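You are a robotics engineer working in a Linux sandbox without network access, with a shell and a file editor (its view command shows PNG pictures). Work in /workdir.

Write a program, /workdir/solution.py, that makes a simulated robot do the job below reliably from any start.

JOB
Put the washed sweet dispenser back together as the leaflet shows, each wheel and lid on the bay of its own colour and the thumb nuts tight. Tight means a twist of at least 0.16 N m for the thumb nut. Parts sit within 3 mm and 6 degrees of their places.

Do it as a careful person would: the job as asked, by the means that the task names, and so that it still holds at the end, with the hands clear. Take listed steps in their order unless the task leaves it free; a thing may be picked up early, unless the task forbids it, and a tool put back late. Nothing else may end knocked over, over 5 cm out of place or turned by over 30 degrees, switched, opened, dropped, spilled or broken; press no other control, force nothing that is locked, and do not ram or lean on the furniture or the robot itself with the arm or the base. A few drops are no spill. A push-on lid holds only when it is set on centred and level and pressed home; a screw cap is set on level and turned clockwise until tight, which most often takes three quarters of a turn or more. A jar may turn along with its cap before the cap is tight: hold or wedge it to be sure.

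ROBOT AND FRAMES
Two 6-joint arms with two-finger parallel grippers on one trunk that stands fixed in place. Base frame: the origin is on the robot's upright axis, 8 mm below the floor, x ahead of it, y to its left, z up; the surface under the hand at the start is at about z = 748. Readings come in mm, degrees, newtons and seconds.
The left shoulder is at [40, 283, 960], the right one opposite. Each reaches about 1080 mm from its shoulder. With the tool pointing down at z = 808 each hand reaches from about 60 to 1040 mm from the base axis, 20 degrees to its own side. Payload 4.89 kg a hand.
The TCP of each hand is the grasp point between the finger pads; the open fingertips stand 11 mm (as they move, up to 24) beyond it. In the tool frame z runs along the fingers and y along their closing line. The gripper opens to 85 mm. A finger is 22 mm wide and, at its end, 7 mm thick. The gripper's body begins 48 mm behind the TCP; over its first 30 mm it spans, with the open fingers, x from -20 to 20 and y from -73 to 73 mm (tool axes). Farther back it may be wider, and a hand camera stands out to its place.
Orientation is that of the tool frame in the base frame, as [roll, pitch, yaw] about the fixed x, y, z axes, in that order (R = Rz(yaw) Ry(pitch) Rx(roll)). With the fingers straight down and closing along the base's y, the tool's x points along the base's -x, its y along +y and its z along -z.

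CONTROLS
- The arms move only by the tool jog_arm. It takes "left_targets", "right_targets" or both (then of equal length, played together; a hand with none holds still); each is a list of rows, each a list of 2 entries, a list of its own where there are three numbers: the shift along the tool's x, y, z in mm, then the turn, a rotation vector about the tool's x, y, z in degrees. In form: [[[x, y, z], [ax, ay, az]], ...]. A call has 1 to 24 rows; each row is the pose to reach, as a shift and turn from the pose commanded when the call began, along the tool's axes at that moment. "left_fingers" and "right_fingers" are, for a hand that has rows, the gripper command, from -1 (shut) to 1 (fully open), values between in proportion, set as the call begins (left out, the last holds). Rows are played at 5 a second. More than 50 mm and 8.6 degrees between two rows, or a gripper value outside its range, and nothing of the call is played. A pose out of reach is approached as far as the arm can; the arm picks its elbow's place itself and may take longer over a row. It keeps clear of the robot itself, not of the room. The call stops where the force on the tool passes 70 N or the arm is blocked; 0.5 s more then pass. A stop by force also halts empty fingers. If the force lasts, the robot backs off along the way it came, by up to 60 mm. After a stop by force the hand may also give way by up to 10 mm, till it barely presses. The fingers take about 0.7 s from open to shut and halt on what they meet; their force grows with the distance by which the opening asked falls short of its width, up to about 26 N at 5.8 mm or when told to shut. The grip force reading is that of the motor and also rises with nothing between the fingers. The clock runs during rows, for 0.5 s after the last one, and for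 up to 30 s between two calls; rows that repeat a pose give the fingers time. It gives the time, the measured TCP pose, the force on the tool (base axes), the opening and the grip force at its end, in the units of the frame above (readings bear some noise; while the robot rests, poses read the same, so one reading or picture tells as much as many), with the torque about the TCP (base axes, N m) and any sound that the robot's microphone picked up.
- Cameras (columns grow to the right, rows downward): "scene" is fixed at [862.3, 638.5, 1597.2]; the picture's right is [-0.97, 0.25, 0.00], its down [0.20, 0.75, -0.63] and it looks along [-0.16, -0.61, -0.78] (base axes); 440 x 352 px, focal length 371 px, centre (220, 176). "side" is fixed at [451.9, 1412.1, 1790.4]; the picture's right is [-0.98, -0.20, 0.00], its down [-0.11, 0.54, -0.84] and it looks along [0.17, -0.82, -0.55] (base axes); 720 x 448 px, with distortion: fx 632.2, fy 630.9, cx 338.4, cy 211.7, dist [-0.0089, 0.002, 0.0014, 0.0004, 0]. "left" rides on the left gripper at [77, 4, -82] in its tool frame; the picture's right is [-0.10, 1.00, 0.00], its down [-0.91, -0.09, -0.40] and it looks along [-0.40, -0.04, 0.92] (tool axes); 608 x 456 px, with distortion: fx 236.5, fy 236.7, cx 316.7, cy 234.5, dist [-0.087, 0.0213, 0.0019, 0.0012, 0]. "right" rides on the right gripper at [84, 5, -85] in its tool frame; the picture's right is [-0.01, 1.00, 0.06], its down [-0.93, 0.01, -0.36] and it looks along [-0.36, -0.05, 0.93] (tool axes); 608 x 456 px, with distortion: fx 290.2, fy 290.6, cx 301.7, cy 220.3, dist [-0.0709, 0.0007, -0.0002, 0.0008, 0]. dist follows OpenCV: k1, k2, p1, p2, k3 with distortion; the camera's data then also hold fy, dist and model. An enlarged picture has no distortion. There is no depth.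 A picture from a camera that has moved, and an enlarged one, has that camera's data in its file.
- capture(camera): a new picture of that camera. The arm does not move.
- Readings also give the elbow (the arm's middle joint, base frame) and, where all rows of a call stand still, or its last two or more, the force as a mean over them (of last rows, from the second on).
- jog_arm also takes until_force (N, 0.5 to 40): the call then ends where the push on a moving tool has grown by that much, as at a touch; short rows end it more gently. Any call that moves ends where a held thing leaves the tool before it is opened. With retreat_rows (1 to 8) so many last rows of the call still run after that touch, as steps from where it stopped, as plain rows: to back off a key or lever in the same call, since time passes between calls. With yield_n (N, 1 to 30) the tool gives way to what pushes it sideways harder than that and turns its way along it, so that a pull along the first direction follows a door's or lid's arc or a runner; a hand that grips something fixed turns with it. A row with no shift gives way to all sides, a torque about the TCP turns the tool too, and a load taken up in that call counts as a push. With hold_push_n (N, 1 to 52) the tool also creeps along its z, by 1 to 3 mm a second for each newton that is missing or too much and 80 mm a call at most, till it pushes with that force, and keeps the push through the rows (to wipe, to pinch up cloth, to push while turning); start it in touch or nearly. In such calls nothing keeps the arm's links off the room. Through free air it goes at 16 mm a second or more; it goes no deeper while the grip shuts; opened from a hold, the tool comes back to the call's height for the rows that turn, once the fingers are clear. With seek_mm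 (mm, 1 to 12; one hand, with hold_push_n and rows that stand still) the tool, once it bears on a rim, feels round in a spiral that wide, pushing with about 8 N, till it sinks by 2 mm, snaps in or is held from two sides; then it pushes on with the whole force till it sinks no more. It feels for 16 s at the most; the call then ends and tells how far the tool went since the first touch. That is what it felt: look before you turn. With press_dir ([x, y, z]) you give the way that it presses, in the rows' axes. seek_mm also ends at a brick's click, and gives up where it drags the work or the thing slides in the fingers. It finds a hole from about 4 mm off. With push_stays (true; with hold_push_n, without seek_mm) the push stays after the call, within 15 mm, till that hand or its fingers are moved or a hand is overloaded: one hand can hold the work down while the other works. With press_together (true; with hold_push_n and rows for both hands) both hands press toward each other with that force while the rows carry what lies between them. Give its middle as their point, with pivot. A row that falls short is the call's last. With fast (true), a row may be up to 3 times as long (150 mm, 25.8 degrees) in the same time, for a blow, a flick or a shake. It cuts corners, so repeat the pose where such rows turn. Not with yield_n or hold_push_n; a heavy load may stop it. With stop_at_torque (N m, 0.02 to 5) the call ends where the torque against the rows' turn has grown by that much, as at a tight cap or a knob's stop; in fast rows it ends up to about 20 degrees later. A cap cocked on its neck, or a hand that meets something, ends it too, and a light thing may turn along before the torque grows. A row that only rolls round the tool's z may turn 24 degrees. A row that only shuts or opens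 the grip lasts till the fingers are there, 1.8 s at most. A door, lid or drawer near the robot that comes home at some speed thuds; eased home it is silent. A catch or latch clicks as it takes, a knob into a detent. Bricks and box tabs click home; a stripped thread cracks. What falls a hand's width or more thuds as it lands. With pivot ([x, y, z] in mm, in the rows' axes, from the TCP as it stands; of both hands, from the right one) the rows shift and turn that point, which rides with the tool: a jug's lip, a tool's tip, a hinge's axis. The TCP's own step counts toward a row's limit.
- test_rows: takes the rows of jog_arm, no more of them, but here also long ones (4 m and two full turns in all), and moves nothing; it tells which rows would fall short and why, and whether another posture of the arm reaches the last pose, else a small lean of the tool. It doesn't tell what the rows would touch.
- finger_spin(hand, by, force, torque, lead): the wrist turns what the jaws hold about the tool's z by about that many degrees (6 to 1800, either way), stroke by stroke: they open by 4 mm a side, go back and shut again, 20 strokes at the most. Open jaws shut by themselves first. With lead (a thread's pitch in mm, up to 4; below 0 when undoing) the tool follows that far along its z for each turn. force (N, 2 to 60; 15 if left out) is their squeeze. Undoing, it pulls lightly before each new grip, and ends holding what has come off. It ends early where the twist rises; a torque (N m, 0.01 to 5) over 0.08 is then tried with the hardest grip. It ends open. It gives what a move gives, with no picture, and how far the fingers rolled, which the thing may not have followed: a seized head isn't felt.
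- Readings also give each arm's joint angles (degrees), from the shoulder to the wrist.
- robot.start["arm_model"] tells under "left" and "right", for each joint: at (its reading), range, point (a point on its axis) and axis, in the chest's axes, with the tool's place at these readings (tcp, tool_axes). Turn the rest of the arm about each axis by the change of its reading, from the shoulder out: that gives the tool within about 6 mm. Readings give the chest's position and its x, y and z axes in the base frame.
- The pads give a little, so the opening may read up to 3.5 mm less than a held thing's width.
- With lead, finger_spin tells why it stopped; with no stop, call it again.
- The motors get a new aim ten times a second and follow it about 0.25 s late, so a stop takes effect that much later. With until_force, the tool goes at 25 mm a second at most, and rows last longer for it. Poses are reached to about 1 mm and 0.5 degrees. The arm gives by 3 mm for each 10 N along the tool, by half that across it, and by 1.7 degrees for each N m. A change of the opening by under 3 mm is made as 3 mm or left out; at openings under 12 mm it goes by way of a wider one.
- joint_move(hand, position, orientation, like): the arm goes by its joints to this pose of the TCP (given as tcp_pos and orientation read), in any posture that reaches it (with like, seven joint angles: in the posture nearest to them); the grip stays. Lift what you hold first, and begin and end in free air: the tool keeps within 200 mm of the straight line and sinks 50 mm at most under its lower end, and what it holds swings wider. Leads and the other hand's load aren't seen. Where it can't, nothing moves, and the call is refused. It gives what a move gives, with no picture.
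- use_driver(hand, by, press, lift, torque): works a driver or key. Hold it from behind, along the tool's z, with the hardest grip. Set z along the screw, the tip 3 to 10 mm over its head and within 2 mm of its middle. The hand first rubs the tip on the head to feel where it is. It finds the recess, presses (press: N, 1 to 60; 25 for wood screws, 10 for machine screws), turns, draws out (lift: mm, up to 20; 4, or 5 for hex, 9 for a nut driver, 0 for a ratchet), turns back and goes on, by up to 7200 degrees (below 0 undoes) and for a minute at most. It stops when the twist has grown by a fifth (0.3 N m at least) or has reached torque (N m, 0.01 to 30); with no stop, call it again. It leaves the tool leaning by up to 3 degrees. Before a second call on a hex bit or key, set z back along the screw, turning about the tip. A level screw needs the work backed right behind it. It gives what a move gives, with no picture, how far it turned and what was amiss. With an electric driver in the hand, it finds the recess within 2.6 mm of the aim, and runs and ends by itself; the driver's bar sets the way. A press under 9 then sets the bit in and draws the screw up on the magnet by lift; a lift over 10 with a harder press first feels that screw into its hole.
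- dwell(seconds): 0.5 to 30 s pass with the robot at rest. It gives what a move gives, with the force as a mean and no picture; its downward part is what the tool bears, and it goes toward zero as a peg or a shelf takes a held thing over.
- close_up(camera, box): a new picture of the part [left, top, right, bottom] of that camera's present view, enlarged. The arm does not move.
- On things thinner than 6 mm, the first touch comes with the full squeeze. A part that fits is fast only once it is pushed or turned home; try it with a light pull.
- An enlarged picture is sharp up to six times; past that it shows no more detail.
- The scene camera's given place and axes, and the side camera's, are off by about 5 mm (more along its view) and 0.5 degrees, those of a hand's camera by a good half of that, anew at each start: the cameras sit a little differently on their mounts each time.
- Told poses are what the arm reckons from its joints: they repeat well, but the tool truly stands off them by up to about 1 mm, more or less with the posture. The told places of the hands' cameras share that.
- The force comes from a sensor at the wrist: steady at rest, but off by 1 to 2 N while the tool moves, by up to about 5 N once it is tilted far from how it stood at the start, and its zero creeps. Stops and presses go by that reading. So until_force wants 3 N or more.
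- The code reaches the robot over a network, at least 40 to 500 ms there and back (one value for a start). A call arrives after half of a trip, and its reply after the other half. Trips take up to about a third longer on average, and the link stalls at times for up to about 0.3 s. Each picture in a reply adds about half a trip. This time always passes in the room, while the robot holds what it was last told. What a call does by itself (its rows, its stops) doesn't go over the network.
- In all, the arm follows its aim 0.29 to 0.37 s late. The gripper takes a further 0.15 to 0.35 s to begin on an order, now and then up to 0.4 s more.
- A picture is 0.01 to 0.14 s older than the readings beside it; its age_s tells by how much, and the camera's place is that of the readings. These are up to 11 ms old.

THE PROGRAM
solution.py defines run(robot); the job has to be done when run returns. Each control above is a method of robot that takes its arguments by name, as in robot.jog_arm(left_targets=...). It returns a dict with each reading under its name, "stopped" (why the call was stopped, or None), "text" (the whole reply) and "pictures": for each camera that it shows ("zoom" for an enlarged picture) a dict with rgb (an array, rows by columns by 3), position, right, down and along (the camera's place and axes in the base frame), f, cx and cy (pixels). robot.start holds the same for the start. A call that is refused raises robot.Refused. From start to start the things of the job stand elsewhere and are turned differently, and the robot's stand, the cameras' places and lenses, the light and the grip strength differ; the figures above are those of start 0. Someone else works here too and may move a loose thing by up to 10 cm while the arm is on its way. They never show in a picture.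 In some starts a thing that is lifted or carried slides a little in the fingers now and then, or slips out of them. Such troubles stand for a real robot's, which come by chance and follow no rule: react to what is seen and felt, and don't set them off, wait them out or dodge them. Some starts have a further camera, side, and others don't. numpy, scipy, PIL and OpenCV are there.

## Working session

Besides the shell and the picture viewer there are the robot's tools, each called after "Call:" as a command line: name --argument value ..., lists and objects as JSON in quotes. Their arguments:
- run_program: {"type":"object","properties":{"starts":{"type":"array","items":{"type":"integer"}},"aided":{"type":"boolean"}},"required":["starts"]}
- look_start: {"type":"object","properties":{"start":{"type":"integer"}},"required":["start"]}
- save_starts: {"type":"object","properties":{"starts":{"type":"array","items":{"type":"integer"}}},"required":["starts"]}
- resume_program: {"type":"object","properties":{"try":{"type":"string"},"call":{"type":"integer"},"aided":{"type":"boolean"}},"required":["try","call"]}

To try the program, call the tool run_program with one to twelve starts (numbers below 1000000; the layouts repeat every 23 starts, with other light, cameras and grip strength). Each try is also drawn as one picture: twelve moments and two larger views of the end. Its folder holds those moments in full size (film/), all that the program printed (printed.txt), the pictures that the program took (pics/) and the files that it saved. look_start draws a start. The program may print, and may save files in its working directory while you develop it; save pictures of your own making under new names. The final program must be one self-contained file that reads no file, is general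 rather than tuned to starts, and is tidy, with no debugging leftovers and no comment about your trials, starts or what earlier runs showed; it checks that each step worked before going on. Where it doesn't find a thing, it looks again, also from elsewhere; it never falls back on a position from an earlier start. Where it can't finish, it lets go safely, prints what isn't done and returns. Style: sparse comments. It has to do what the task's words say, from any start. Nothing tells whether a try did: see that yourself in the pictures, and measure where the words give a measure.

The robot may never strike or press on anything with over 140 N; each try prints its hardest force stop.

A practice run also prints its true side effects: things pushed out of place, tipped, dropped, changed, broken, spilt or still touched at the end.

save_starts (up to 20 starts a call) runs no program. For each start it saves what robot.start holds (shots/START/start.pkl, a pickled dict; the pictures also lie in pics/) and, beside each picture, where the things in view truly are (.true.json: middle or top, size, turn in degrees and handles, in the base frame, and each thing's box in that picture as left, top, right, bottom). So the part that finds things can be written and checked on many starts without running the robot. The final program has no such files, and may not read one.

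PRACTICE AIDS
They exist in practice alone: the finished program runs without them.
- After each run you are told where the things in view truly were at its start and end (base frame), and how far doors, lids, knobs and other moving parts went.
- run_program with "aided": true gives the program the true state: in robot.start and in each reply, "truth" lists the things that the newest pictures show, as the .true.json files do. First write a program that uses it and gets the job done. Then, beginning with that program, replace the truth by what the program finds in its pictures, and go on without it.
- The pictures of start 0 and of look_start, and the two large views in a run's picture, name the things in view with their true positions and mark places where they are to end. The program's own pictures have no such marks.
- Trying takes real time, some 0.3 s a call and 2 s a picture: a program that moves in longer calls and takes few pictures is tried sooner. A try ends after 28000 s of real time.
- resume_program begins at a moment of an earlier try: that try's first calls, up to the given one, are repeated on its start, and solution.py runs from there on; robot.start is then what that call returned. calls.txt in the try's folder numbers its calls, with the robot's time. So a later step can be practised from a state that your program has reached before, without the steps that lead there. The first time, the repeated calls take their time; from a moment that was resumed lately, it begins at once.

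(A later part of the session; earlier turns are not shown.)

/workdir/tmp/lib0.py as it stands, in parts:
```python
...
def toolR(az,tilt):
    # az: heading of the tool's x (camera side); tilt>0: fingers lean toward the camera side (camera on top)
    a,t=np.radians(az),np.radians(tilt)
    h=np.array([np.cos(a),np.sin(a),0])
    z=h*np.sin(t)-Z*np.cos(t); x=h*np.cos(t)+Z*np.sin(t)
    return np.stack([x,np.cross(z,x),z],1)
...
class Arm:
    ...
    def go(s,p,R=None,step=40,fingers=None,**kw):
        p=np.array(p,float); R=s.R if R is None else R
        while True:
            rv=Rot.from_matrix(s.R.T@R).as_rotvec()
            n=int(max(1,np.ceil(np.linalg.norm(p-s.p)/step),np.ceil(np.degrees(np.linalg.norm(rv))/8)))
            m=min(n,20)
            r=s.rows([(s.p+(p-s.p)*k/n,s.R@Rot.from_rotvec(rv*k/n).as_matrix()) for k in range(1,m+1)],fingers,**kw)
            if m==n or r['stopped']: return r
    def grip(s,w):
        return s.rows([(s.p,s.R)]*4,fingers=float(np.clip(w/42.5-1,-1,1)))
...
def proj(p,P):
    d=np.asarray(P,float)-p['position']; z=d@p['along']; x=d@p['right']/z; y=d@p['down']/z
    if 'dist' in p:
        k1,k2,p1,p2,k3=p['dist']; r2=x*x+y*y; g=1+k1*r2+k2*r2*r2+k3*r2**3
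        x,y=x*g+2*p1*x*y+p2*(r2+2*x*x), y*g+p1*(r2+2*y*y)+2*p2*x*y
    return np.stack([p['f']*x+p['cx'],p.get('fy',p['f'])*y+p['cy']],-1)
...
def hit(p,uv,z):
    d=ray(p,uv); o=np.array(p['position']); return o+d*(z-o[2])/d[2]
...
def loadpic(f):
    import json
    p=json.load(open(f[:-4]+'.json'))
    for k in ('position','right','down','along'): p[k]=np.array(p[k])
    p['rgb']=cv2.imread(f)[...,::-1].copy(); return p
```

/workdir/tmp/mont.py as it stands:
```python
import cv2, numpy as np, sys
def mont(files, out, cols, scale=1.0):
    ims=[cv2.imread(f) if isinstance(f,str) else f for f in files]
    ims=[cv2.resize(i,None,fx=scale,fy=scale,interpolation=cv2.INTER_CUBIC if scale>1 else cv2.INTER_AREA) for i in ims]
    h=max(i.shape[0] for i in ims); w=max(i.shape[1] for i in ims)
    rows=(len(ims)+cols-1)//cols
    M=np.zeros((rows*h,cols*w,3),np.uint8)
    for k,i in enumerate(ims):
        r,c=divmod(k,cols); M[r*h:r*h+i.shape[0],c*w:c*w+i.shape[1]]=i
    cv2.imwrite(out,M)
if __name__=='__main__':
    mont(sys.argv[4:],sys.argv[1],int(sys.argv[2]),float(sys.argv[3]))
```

View /workdir/tmp/a.png

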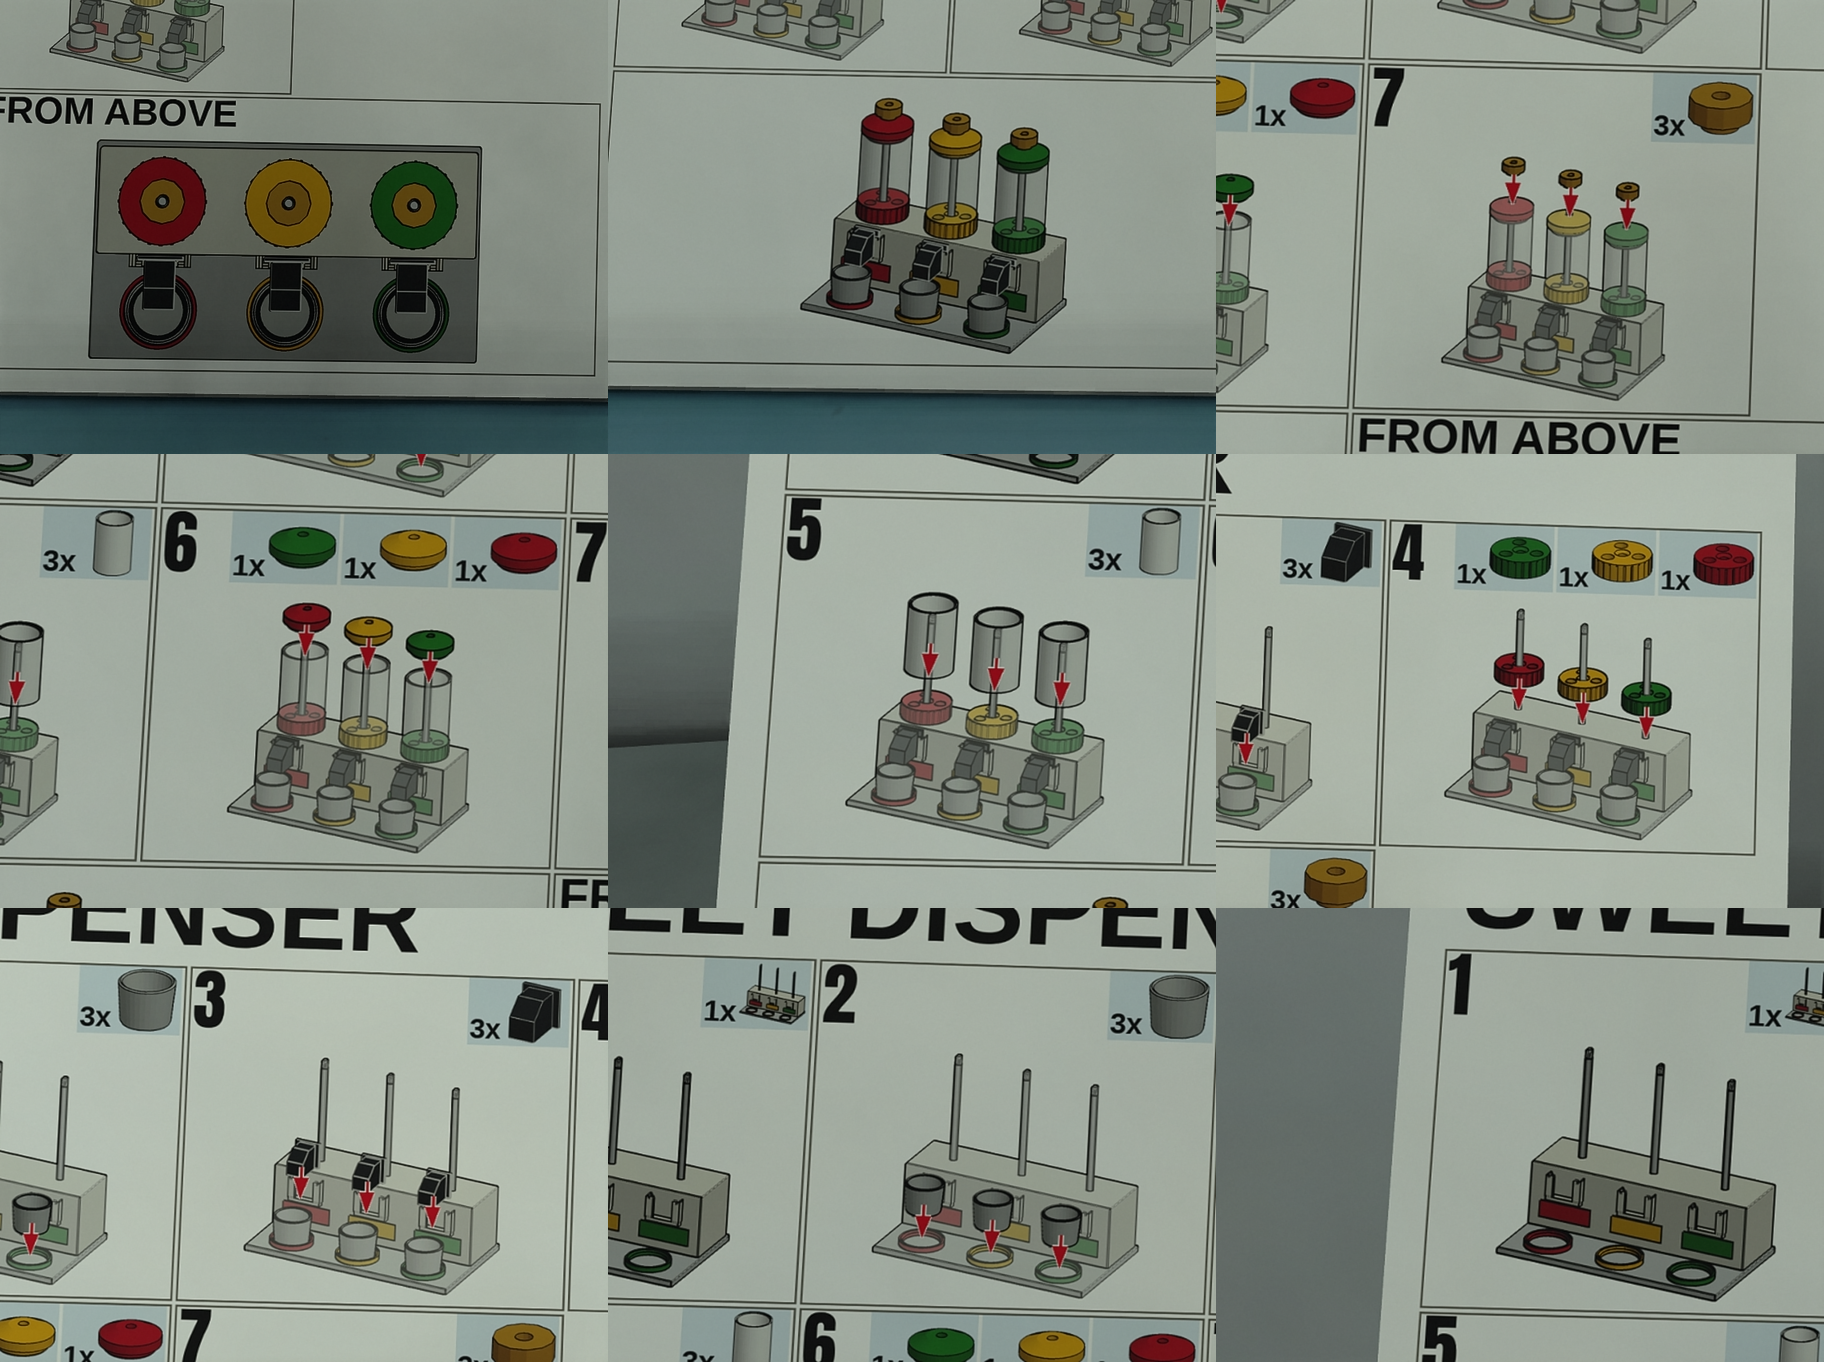

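View /workdir/tmp/b.png

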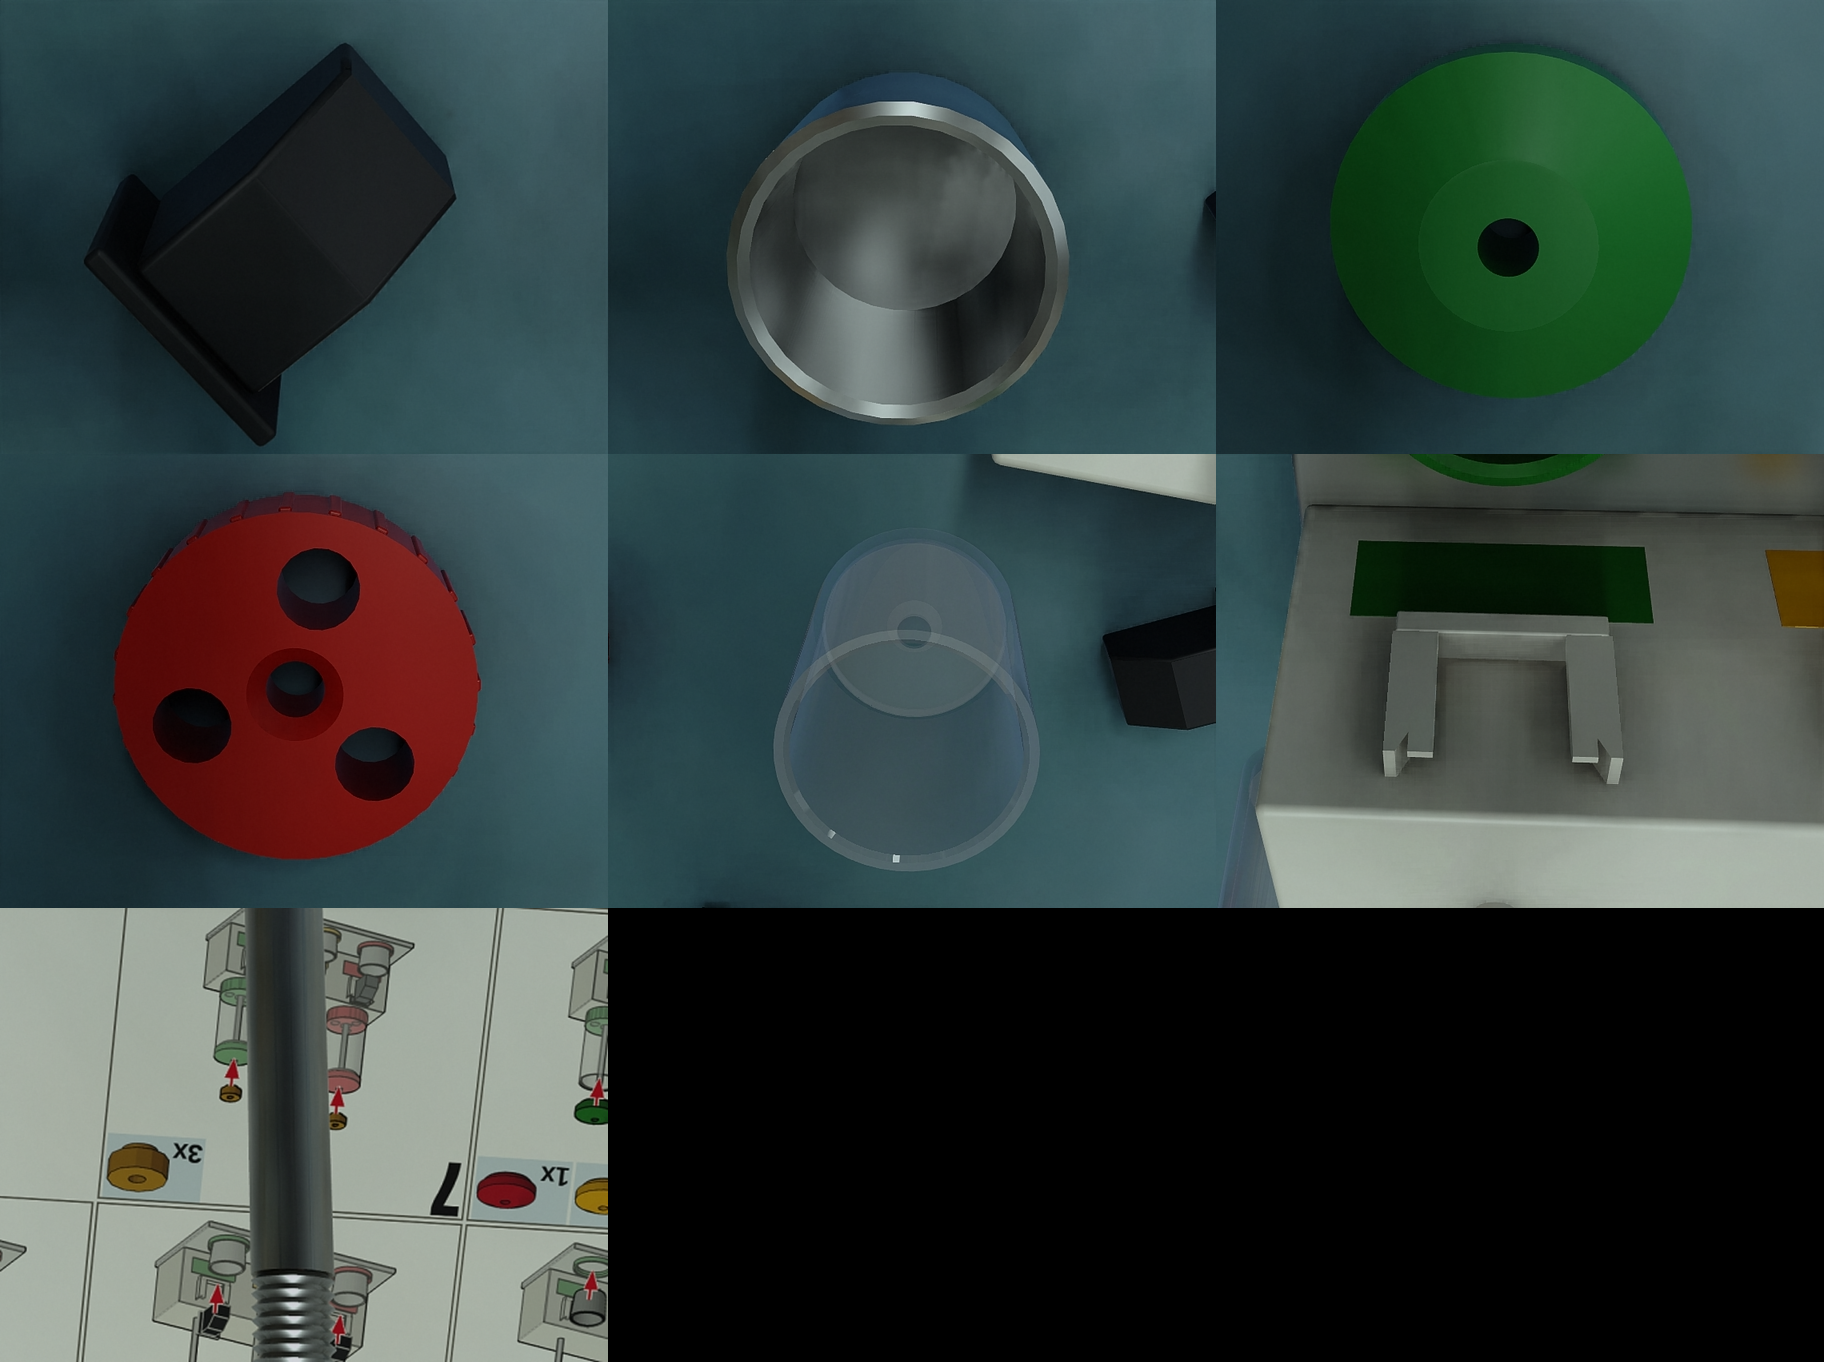

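```bash
cd /workdir; cat > tmp/ex.py <<'E'
def zoom(robot,arm,P,half,cam=None):
    cam=cam or arm.hand
    pic=robot.capture(camera=cam)['pictures'][cam]
    u,v=proj(pic,P); s=pic['f']*half/np.linalg.norm(np.array(P)-pic['position'])
    H,W=pic['rgb'].shape[:2]
    box=[int(max(0,u-s*4/3)),int(max(0,v-s)),int(min(W,u+s*4/3)),int(min(H,v+s))]
    return robot.close_up(camera=cam,box=box)
def run(robot):
    A=Arm(robot,'right'); B=Arm(robot,'left')
    S=np.array([520.,-120,950])
    B.go([520,200,1000],toolR(100,-10)); B.go([520,120,1010],toolR(90,-67)); print(B.q,B.p)
    A.go(S,toolR(180,0))
    zoom(robot,B,S+[0,0,90],150)
    A.go(S,toolR(90,0))
    zoom(robot,B,S+[0,0,90],150)
    zoom(robot,B,S+[0,0,20],70)
    A.grip(40);zoom(robot,B,S+[0,0,20],70)
    A.grip(0);zoom(robot,B,S+[0,0,20],70)
    A.go(S,toolR(180,0));zoom(robot,B,S+[0,0,20],70)
    st=robot.start['pictures']['right']
    nut=hit(st,(328,106),765)
    print(nut)
    for P,az,z,w in [([637,-78],-139+360-90,778,50),([637,-151],180,785,65),([679,-273],180,768,80),([916,-313],180,768,80),(nut[:2],180,775,50),([911,-189],200,835,80)]:
        R=toolR(az,0)
        A.go([A.p[0],A.p[1],1000]); A.go([P[0],P[1],1000 if P[0]<900 else 950],R,fingers=w/42.5-1); A.go([P[0],P[1],z+30],R); A.go([P[0],P[1],z],R,until_force=8)
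        print('at',A.p,A.q); r=A.grip(0); print(A.w,r['right_gripper_force'],A.F,A.p); p0=A.p.copy()
        A.go([P[0],P[1],950]); 
        if P[0]>900: A.go([750,-300,1000]); 
        A.go(S+[0,0,0 if z<800 else 40],toolR(180,0)); print(A.p,A.w,A.F)
        zoom(robot,B,A.p-[0,0,10 if z<800 else 45],35 if z<800 else 60)
        zoom(robot,A,A.p-[0,0,10],50)
        A.go(A.p,toolR(90,0))
        zoom(robot,B,A.p-[0,0,10 if z<800 else 45],35 if z<800 else 60)
        A.go(A.p+[0,0,60],toolR(90,35))
        zoom(robot,B,A.p+A.R[:,2]*(10 if z<800 else 70),40 if z<800 else 60)
        A.go(S+[0,0,50],toolR(180,0))
        if P[0]>900: A.go([750,-300,1000]); 
        A.go([P[0],P[1],950],R); A.go(p0+[0,0,10],R); A.go(p0-[0,0,3],R,until_force=4); print('down',A.p,A.F); A.grip(w); A.go([P[0],P[1],900])
E
cat tmp/lib0.py tmp/ex.py > solution.py
```

```text
(no output)
```

Call:
run_program --starts '[0]'

```text
start 0: the program ran to its end; ended at 212 s after 161 calls; force stops 0; side effects: none; picture: runs/004_start0/film.png
truly, at the start (base frame, mm): catch cup middle [637.0, -151.0, 766.0], turned 17.0 degrees; spout middle [918.0, -112.0, 765.0], turned 17.0 degrees; portion wheel middle [916.0, -313.0, 758.0], turned 168.0 degrees; hopper middle [976.0, -8.0, 793.0], turned -56.0 degrees; hopper lid middle [630.0, -1.0, 760.0], turned -58.0 degrees; catch cup middle [903.0, 249.0, 766.0], turned 23.0 degrees; spout middle [660.0, 170.0, 765.0], turned -165.0 degrees; portion wheel middle [847.0, 167.0, 758.0], turned -92.0 degrees; hopper middle [911.0, -189.0, 793.0], turned 139.0 degrees; hopper lid middle [779.0, -233.0, 760.0], turned -115.0 degrees; catch cup middle [651.0, 91.0, 766.0], turned 9.0 degrees; spout middle [637.0, -78.0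, 765.0], turned -139.0 degrees; portion wheel middle [696.0, 296.0, 758.0], turned -34.0 degrees; hopper middle [1007.0, 203.0, 793.0], turned 78.0 degrees; hopper lid middle [679.0, -273.0, 760.0], turned 142.0 degrees; thumb nut middle [793.0, 292.0, 757.0], turned -29.0 degrees
truly, at the end (base frame, mm): catch cup middle [637.0, -151.0, 766.0], turned 17.0 degrees; spout middle [918.0, -112.0, 765.0], turned 17.0 degrees; portion wheel middle [916.0, -313.0, 758.0], turned 168.0 degrees; hopper middle [976.0, -8.0, 793.0], turned -56.0 degrees; hopper lid middle [630.0, -1.0, 760.0], turned -58.0 degrees; catch cup middle [903.0, 249.0, 766.0], turned 23.0 degrees; spout middle [660.0, 170.0, 765.0], turned -165.0 degrees; portion wheel middle [847.0, 167.0, 758.0], turned -92.0 degrees; hopper middle [912.0, -189.0, 793.0], turned 139.0 degrees; hopper lid middle [779.0, -233.0, 760.0], turned -115.0 degrees; catch cup middle [651.0, 91.0, 766.0], turned 9.0 degrees; spout middle [636.0, -78.0, 765.0], turned -139.0 degrees; portion wheel middle [696.0, 296.0, 758.0], turned -34.0 degrees; hopper middle [1007.0, 203.0, 793.0], turned 78.0 degrees; hopper lid middle [679.0, -273.0, 760.0], turned 142.0 degrees; thumb nut middle [793.0, 292.0, 757.0], turned -29.0 degrees
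[  -7.2    6.6    0.   123.1  113.6   24.1 -107.3] [ 520.2  120.3 1009.4]
[ 573.29696652 -247.60170666  765.        ]
at [636.3 -77.8 778.6] [ 19.2  39.4   0.   93.8 133.5  90.   68.2]
22.4 26.4 [0.2 0.9 0.7] [636.2 -77.8 778.7]
[ 520.  -119.5  950. ] 22.4 [-0.3  0.1  0.8]
stopped stopped in row 1 (right hand): the force on the tool changed by as much as was asked; the commanded pose now lies on the row's line, as far along as the tool got
down [635.7 -77.9 778.6] [0.3 0.  0.9]
at [ 636.7 -150.7  784.5] [ 12.8  35.6   0.   99.8 135.4  89.9  12.9]
47.2 25.9 [-0.5  0.   0.2] [ 637.2 -150.8  784.6]
[ 520.8 -120.6  949.8] 47.2 [-0.4 -1.  -0.2]
stopped stopped in row 1 (right hand): the force on the tool changed by as much as was asked; the commanded pose now lies on the row's line, as far along as the tool got
down [ 637.1 -151.   784.4] [-0.3  0.   0.8]
at [ 678.8 -272.8  768.4] [  1.2  37.1   0.  100.3 137.5  90.    1.2]
60.8 26.1 [-0.7 -1.1  3.5] [ 678.8 -272.9  768.5]
[ 520.  -120.2  949.7] 60.8 [-0.3 -0.6  0. ]
stopped stopped in row 1 (right hand): the force on the tool changed by as much as was asked; the commanded pose now lies on the row's line, as far along as the tool got
down [ 679.2 -272.7  768.3] [-0.9 -0.5  1.1]
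at [ 915.7 -313.   767.5] [ -1.8  64.3   0.   45.8 110.3  90.1  -1.7]
60.0 25.6 [ 0.1 -0.1 -0.1] [ 915.7 -313.   767.6]
[ 519.9 -119.4  950.9] 60.0 [ 0.3 -0.3 -0.6]
stopped stopped in row 1 (right hand): the force on the tool changed by as much as was asked; the commanded pose now lies on the row's line, as far along as the tool got
down [ 915.5 -312.9  767.5] [-0.1 -0.4  0.8]
at [ 573.1 -248.   774.9] [  4.2  27.7   0.  116.9 144.5  90.1   4.3]
29.6 25.6 [ 0.1 -0.4  0.4] [ 573.2 -248.1  774.1]
[ 520.3 -119.   950.1] 29.6 [0.5 0.  0.1]
stopped stopped in row 1 (right hand): the force on the tool changed by as much as was asked; the commanded pose now lies on the row's line, as far along as the tool got
down [ 573.6 -248.2  774. ] [-0.1 -0.2  0.3]
at [ 911.3 -189.1  834.5] [  6.5  64.8   0.   34.8  99.7  90.1 -13.4]
60.0 25.8 [ 0.9 -0.7  0.3] [ 911.4 -188.8  834.7]
[ 519.4 -120.9  990.8] 60.0 [-0.4  0.3 -0.4]
stopped stopped in row 1 (right hand): the force on the tool changed by as much as was asked; the commanded pose now lies on the row's line, as far along as the tool got
down [ 912.2 -189.   834.6] [ 0.3 -1.1  1.2]
```

```bash
cd /workdir/runs/004_start0/pics; ls *zoom.png | tr '\n' ' '; Z=($(ls *zoom.png)); python3 ../../../tmp/mont.py ../../../tmp/a.png 3 1 ${Z[@]:0:6};  python3 ../../../tmp/mont.py ../../../tmp/b.png 4 0.7 ${Z[@]:6:24}
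```

```text
006_zoom.png 010_zoom.png 012_zoom.png 015_zoom.png 019_zoom.png 022_zoom.png 033_zoom.png 035_zoom.png 039_zoom.png 042_zoom.png 062_zoom.png 064_zoom.png 067_zoom.png 071_zoom.png 090_zoom.png 092_zoom.png 095_zoom.png 099_zoom.png 119_zoom.png 121_zoom.png 124_zoom.png 127_zoom.png 147_zoom.png 149_zoom.png 152_zoom.png 155_zoom.png 174_zoom.png 176_zoom.png 179_zoom.png 183_zoom.png 
```

View /workdir/tmp/a.png

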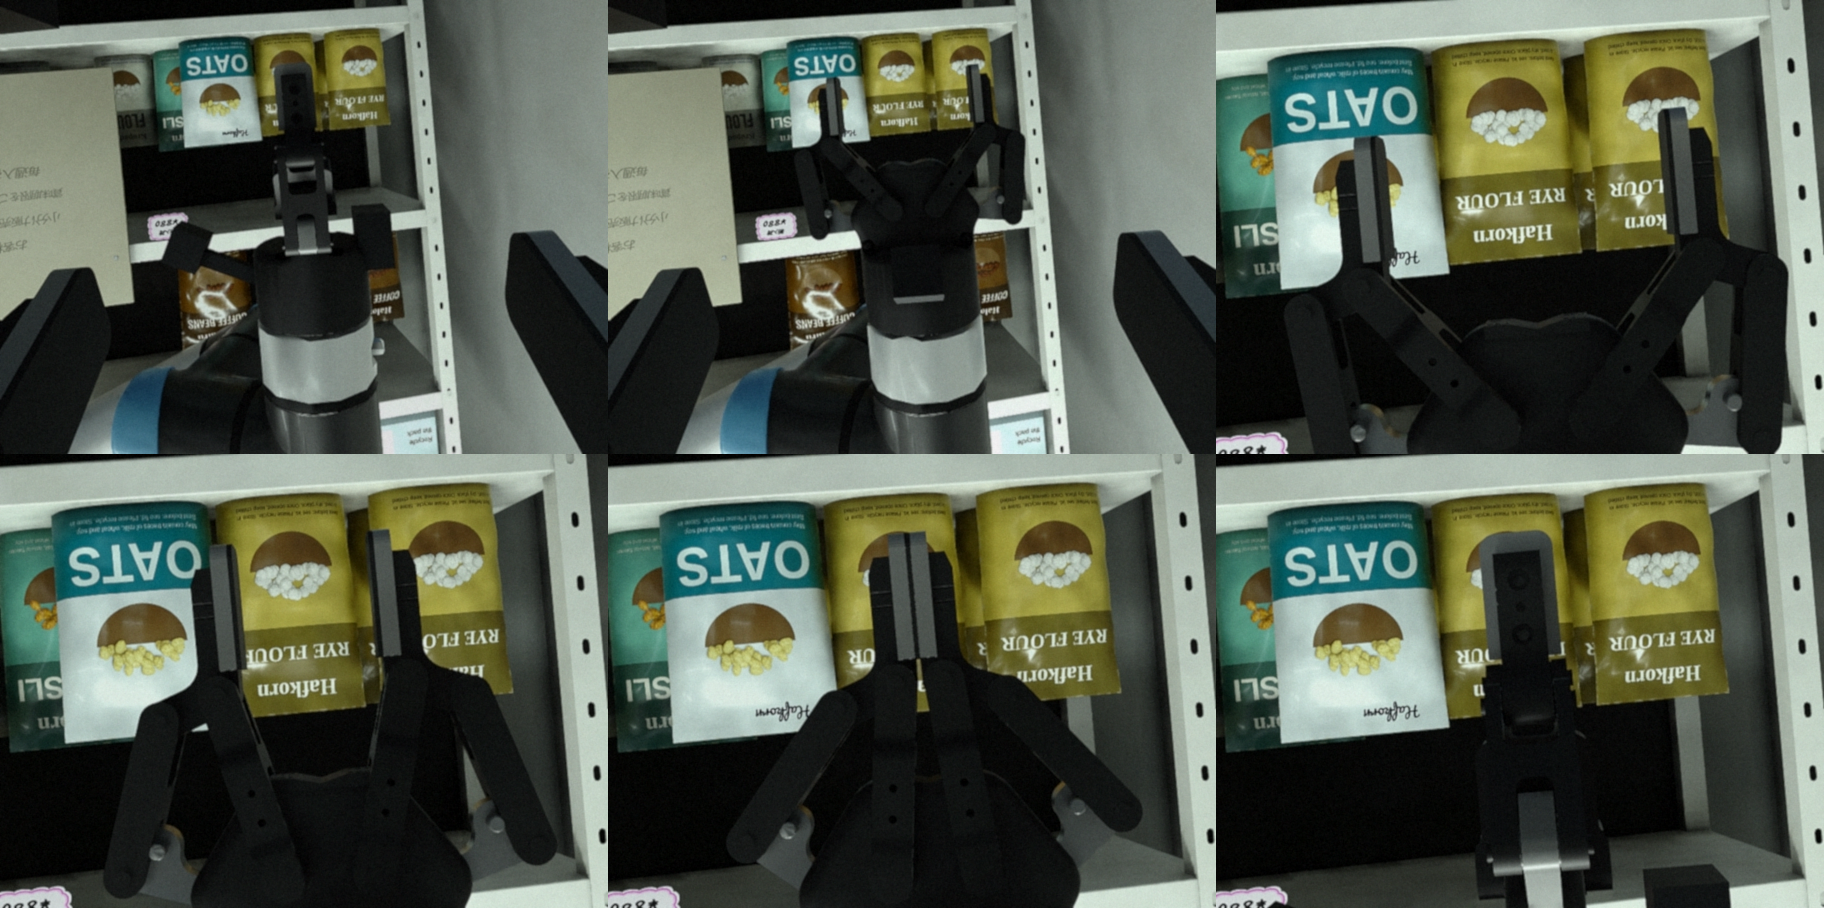

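View /workdir/tmp/b.png

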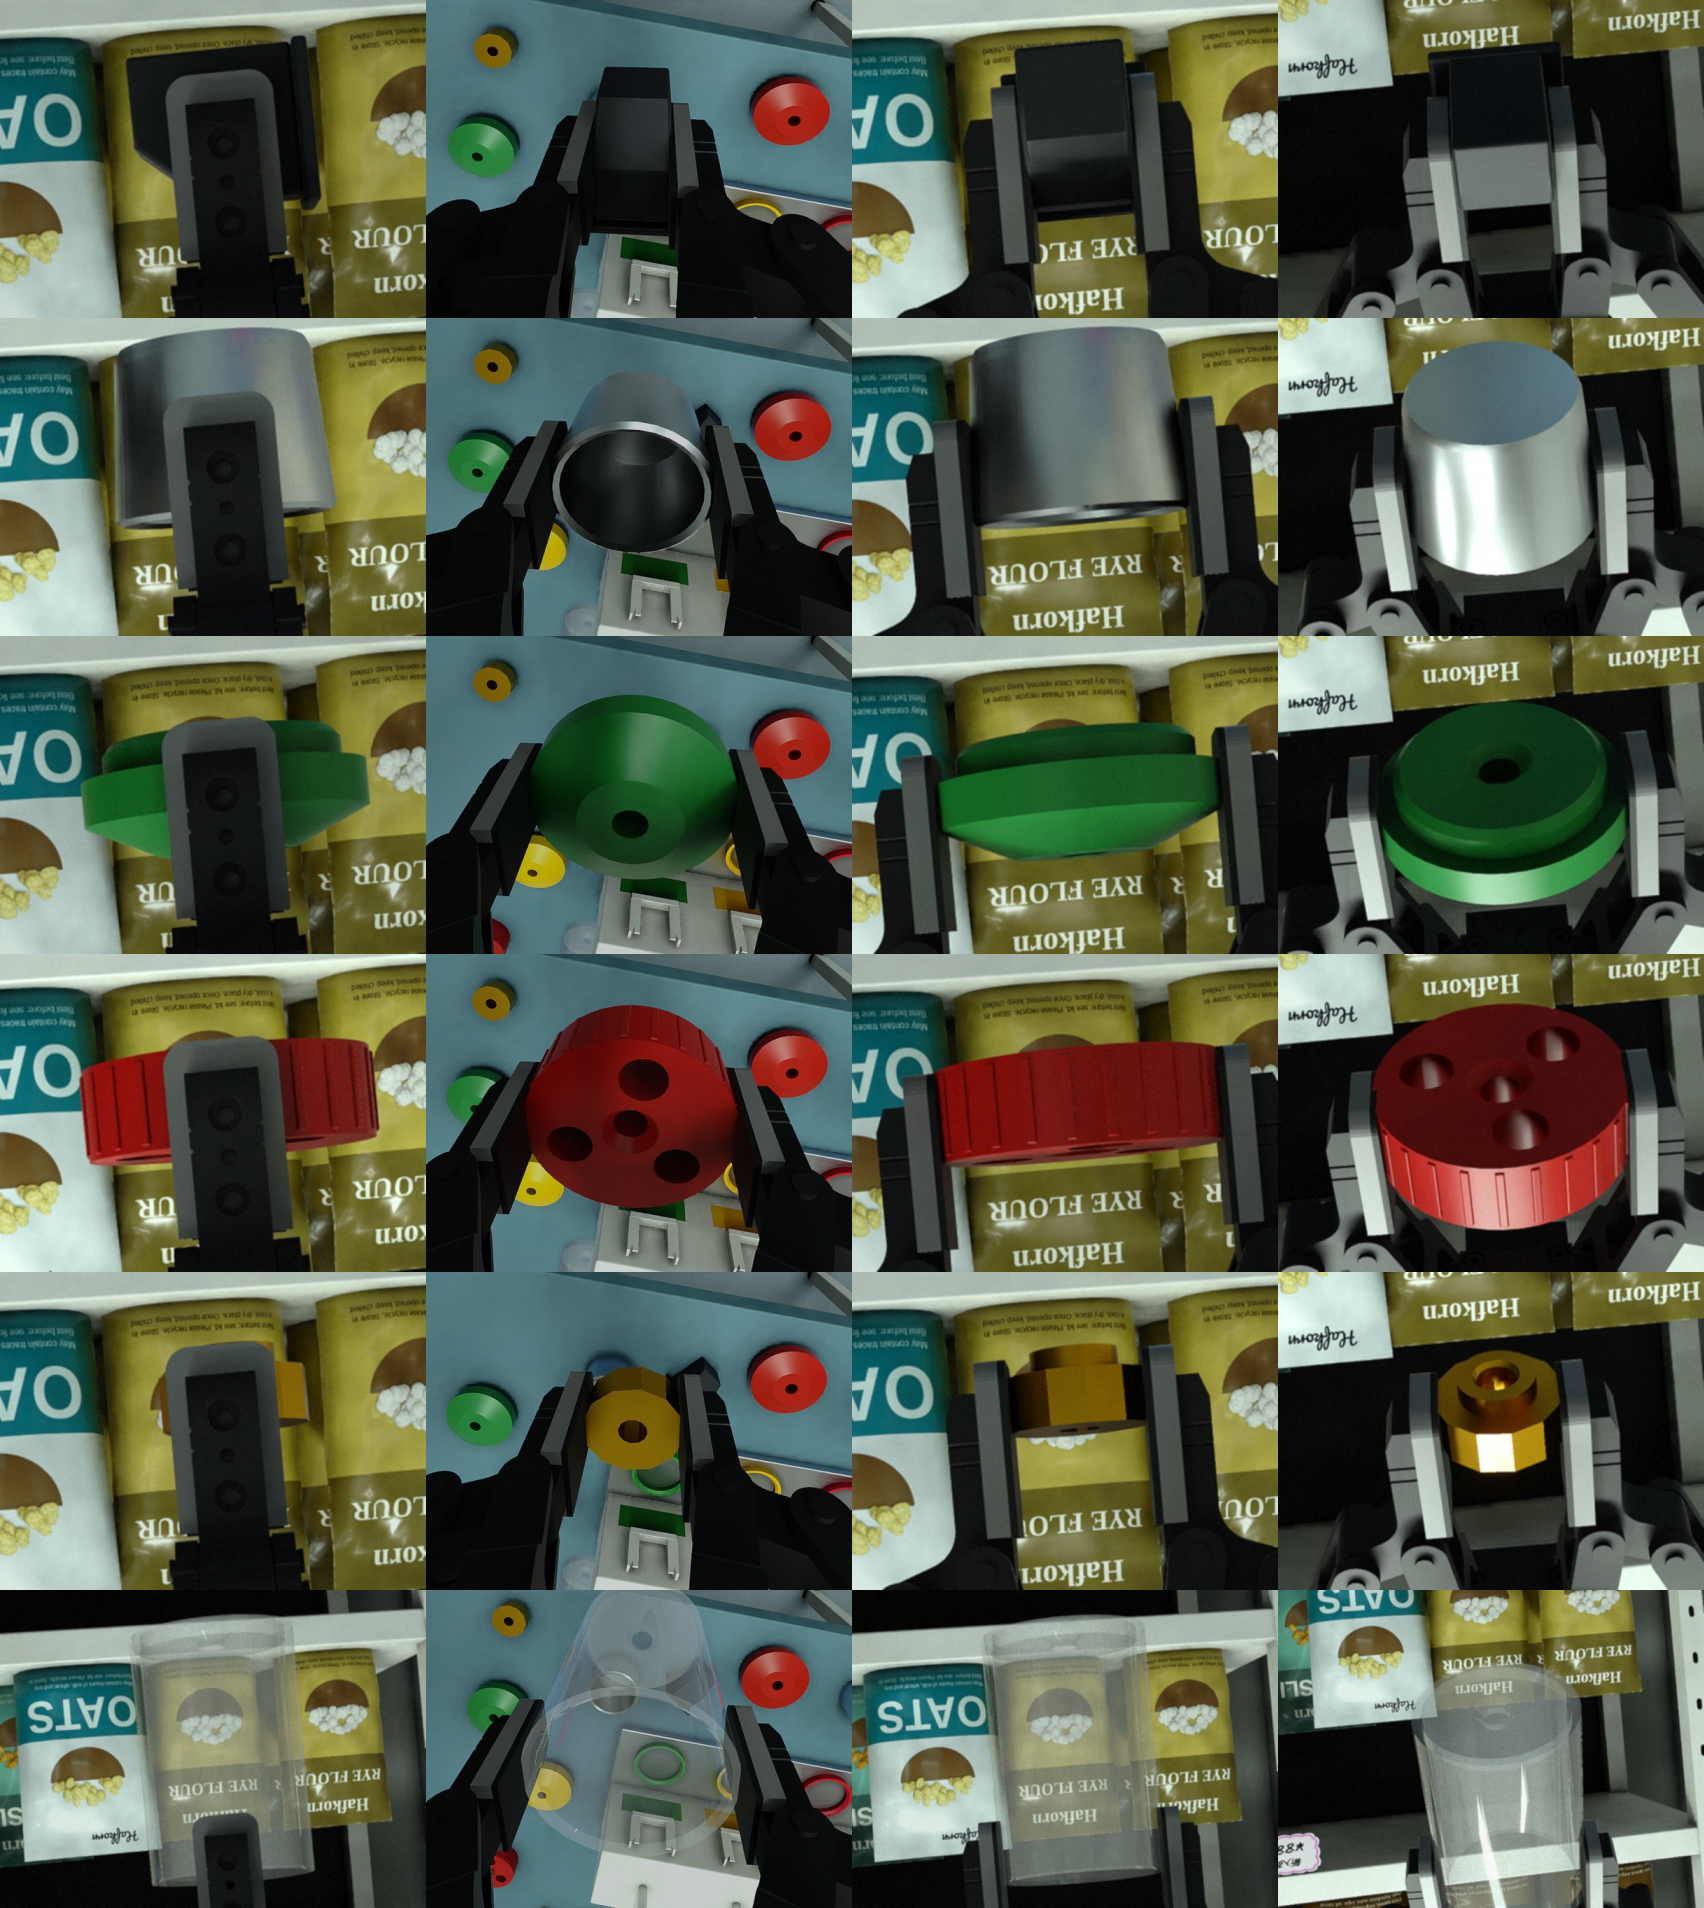

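```bash
cd /workdir; cat > tmp/rect.py <<'E'
import sys; sys.path.insert(0,'tmp')
from lib0 import *
from mont import mont
def rect(pic,O,ex,ey,xr,yr,s,grid=5,gamma=0.6,lab=2):
    xs=np.arange(xr[0],xr[1],1/s); ys=np.arange(yr[1],yr[0],-1/s)
    P=np.array(O,float)+xs[None,:,None]*np.array(ex,float)+ys[:,None,None]*np.array(ey,float)
    uv=proj(pic,P).astype('f4')
    im=cv2.remap(pic['rgb'][...,::-1],uv[...,0],uv[...,1],cv2.INTER_CUBIC)
    im=(255*(im/255.)**gamma).astype('u1')
    ov=im.copy()
    for x in np.arange(np.ceil(xr[0]/grid)*grid,xr[1],grid):
        u=int(round((x-xr[0])*s)); cv2.line(ov,(u,0),(u,im.shape[0]),(255,0,255),1)
        if round(x/grid)%lab==0: cv2.putText(im,str(int(x)),(u-8,12),0,0.4,(0,255,255),1);cv2.putText(ov,str(int(x)),(u-8,12),0,0.4,(0,255,255),1)
    for y in np.arange(np.ceil(yr[0]/grid)*grid,yr[1],grid):
        v=int(round((yr[1]-y)*s)); cv2.line(ov,(0,v),(im.shape[1],v),(255,0,255),1)
        if round(y/grid)%lab==0: cv2.putText(im,str(int(y)),(0,v+4),0,0.4,(0,255,255),1);cv2.putText(ov,str(int(y)),(0,v+4),0,0.4,(0,255,255),1)
    return cv2.addWeighted(im,0.7,ov,0.3,0)
if __name__=='__main__':
    L=lambda n: loadpic(f'runs/004_start0/pics/{n:03d}_zoom.png')
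    S=np.array([520,-120,950.])
    ims=[rect(L(6),S,[-1,0,0],Z,(-110,110),(-40,240),3,10),rect(L(10),S,[-1,0,0],Z,(-110,110),(-40,240),3,10)]
    mont(ims,'tmp/a.png',2)
    ims=[rect(L(n),S+[0,dy,0],[-1,0,0],Z,(-36,36),(-42,22),8) for n,dy in [(33,11),(39,0),(67,0),(95,0),(124,0),(152,0)]]
    mont(ims,'tmp/b.png',3)
E
python3 tmp/rect.py
```

```text
(no output)
```

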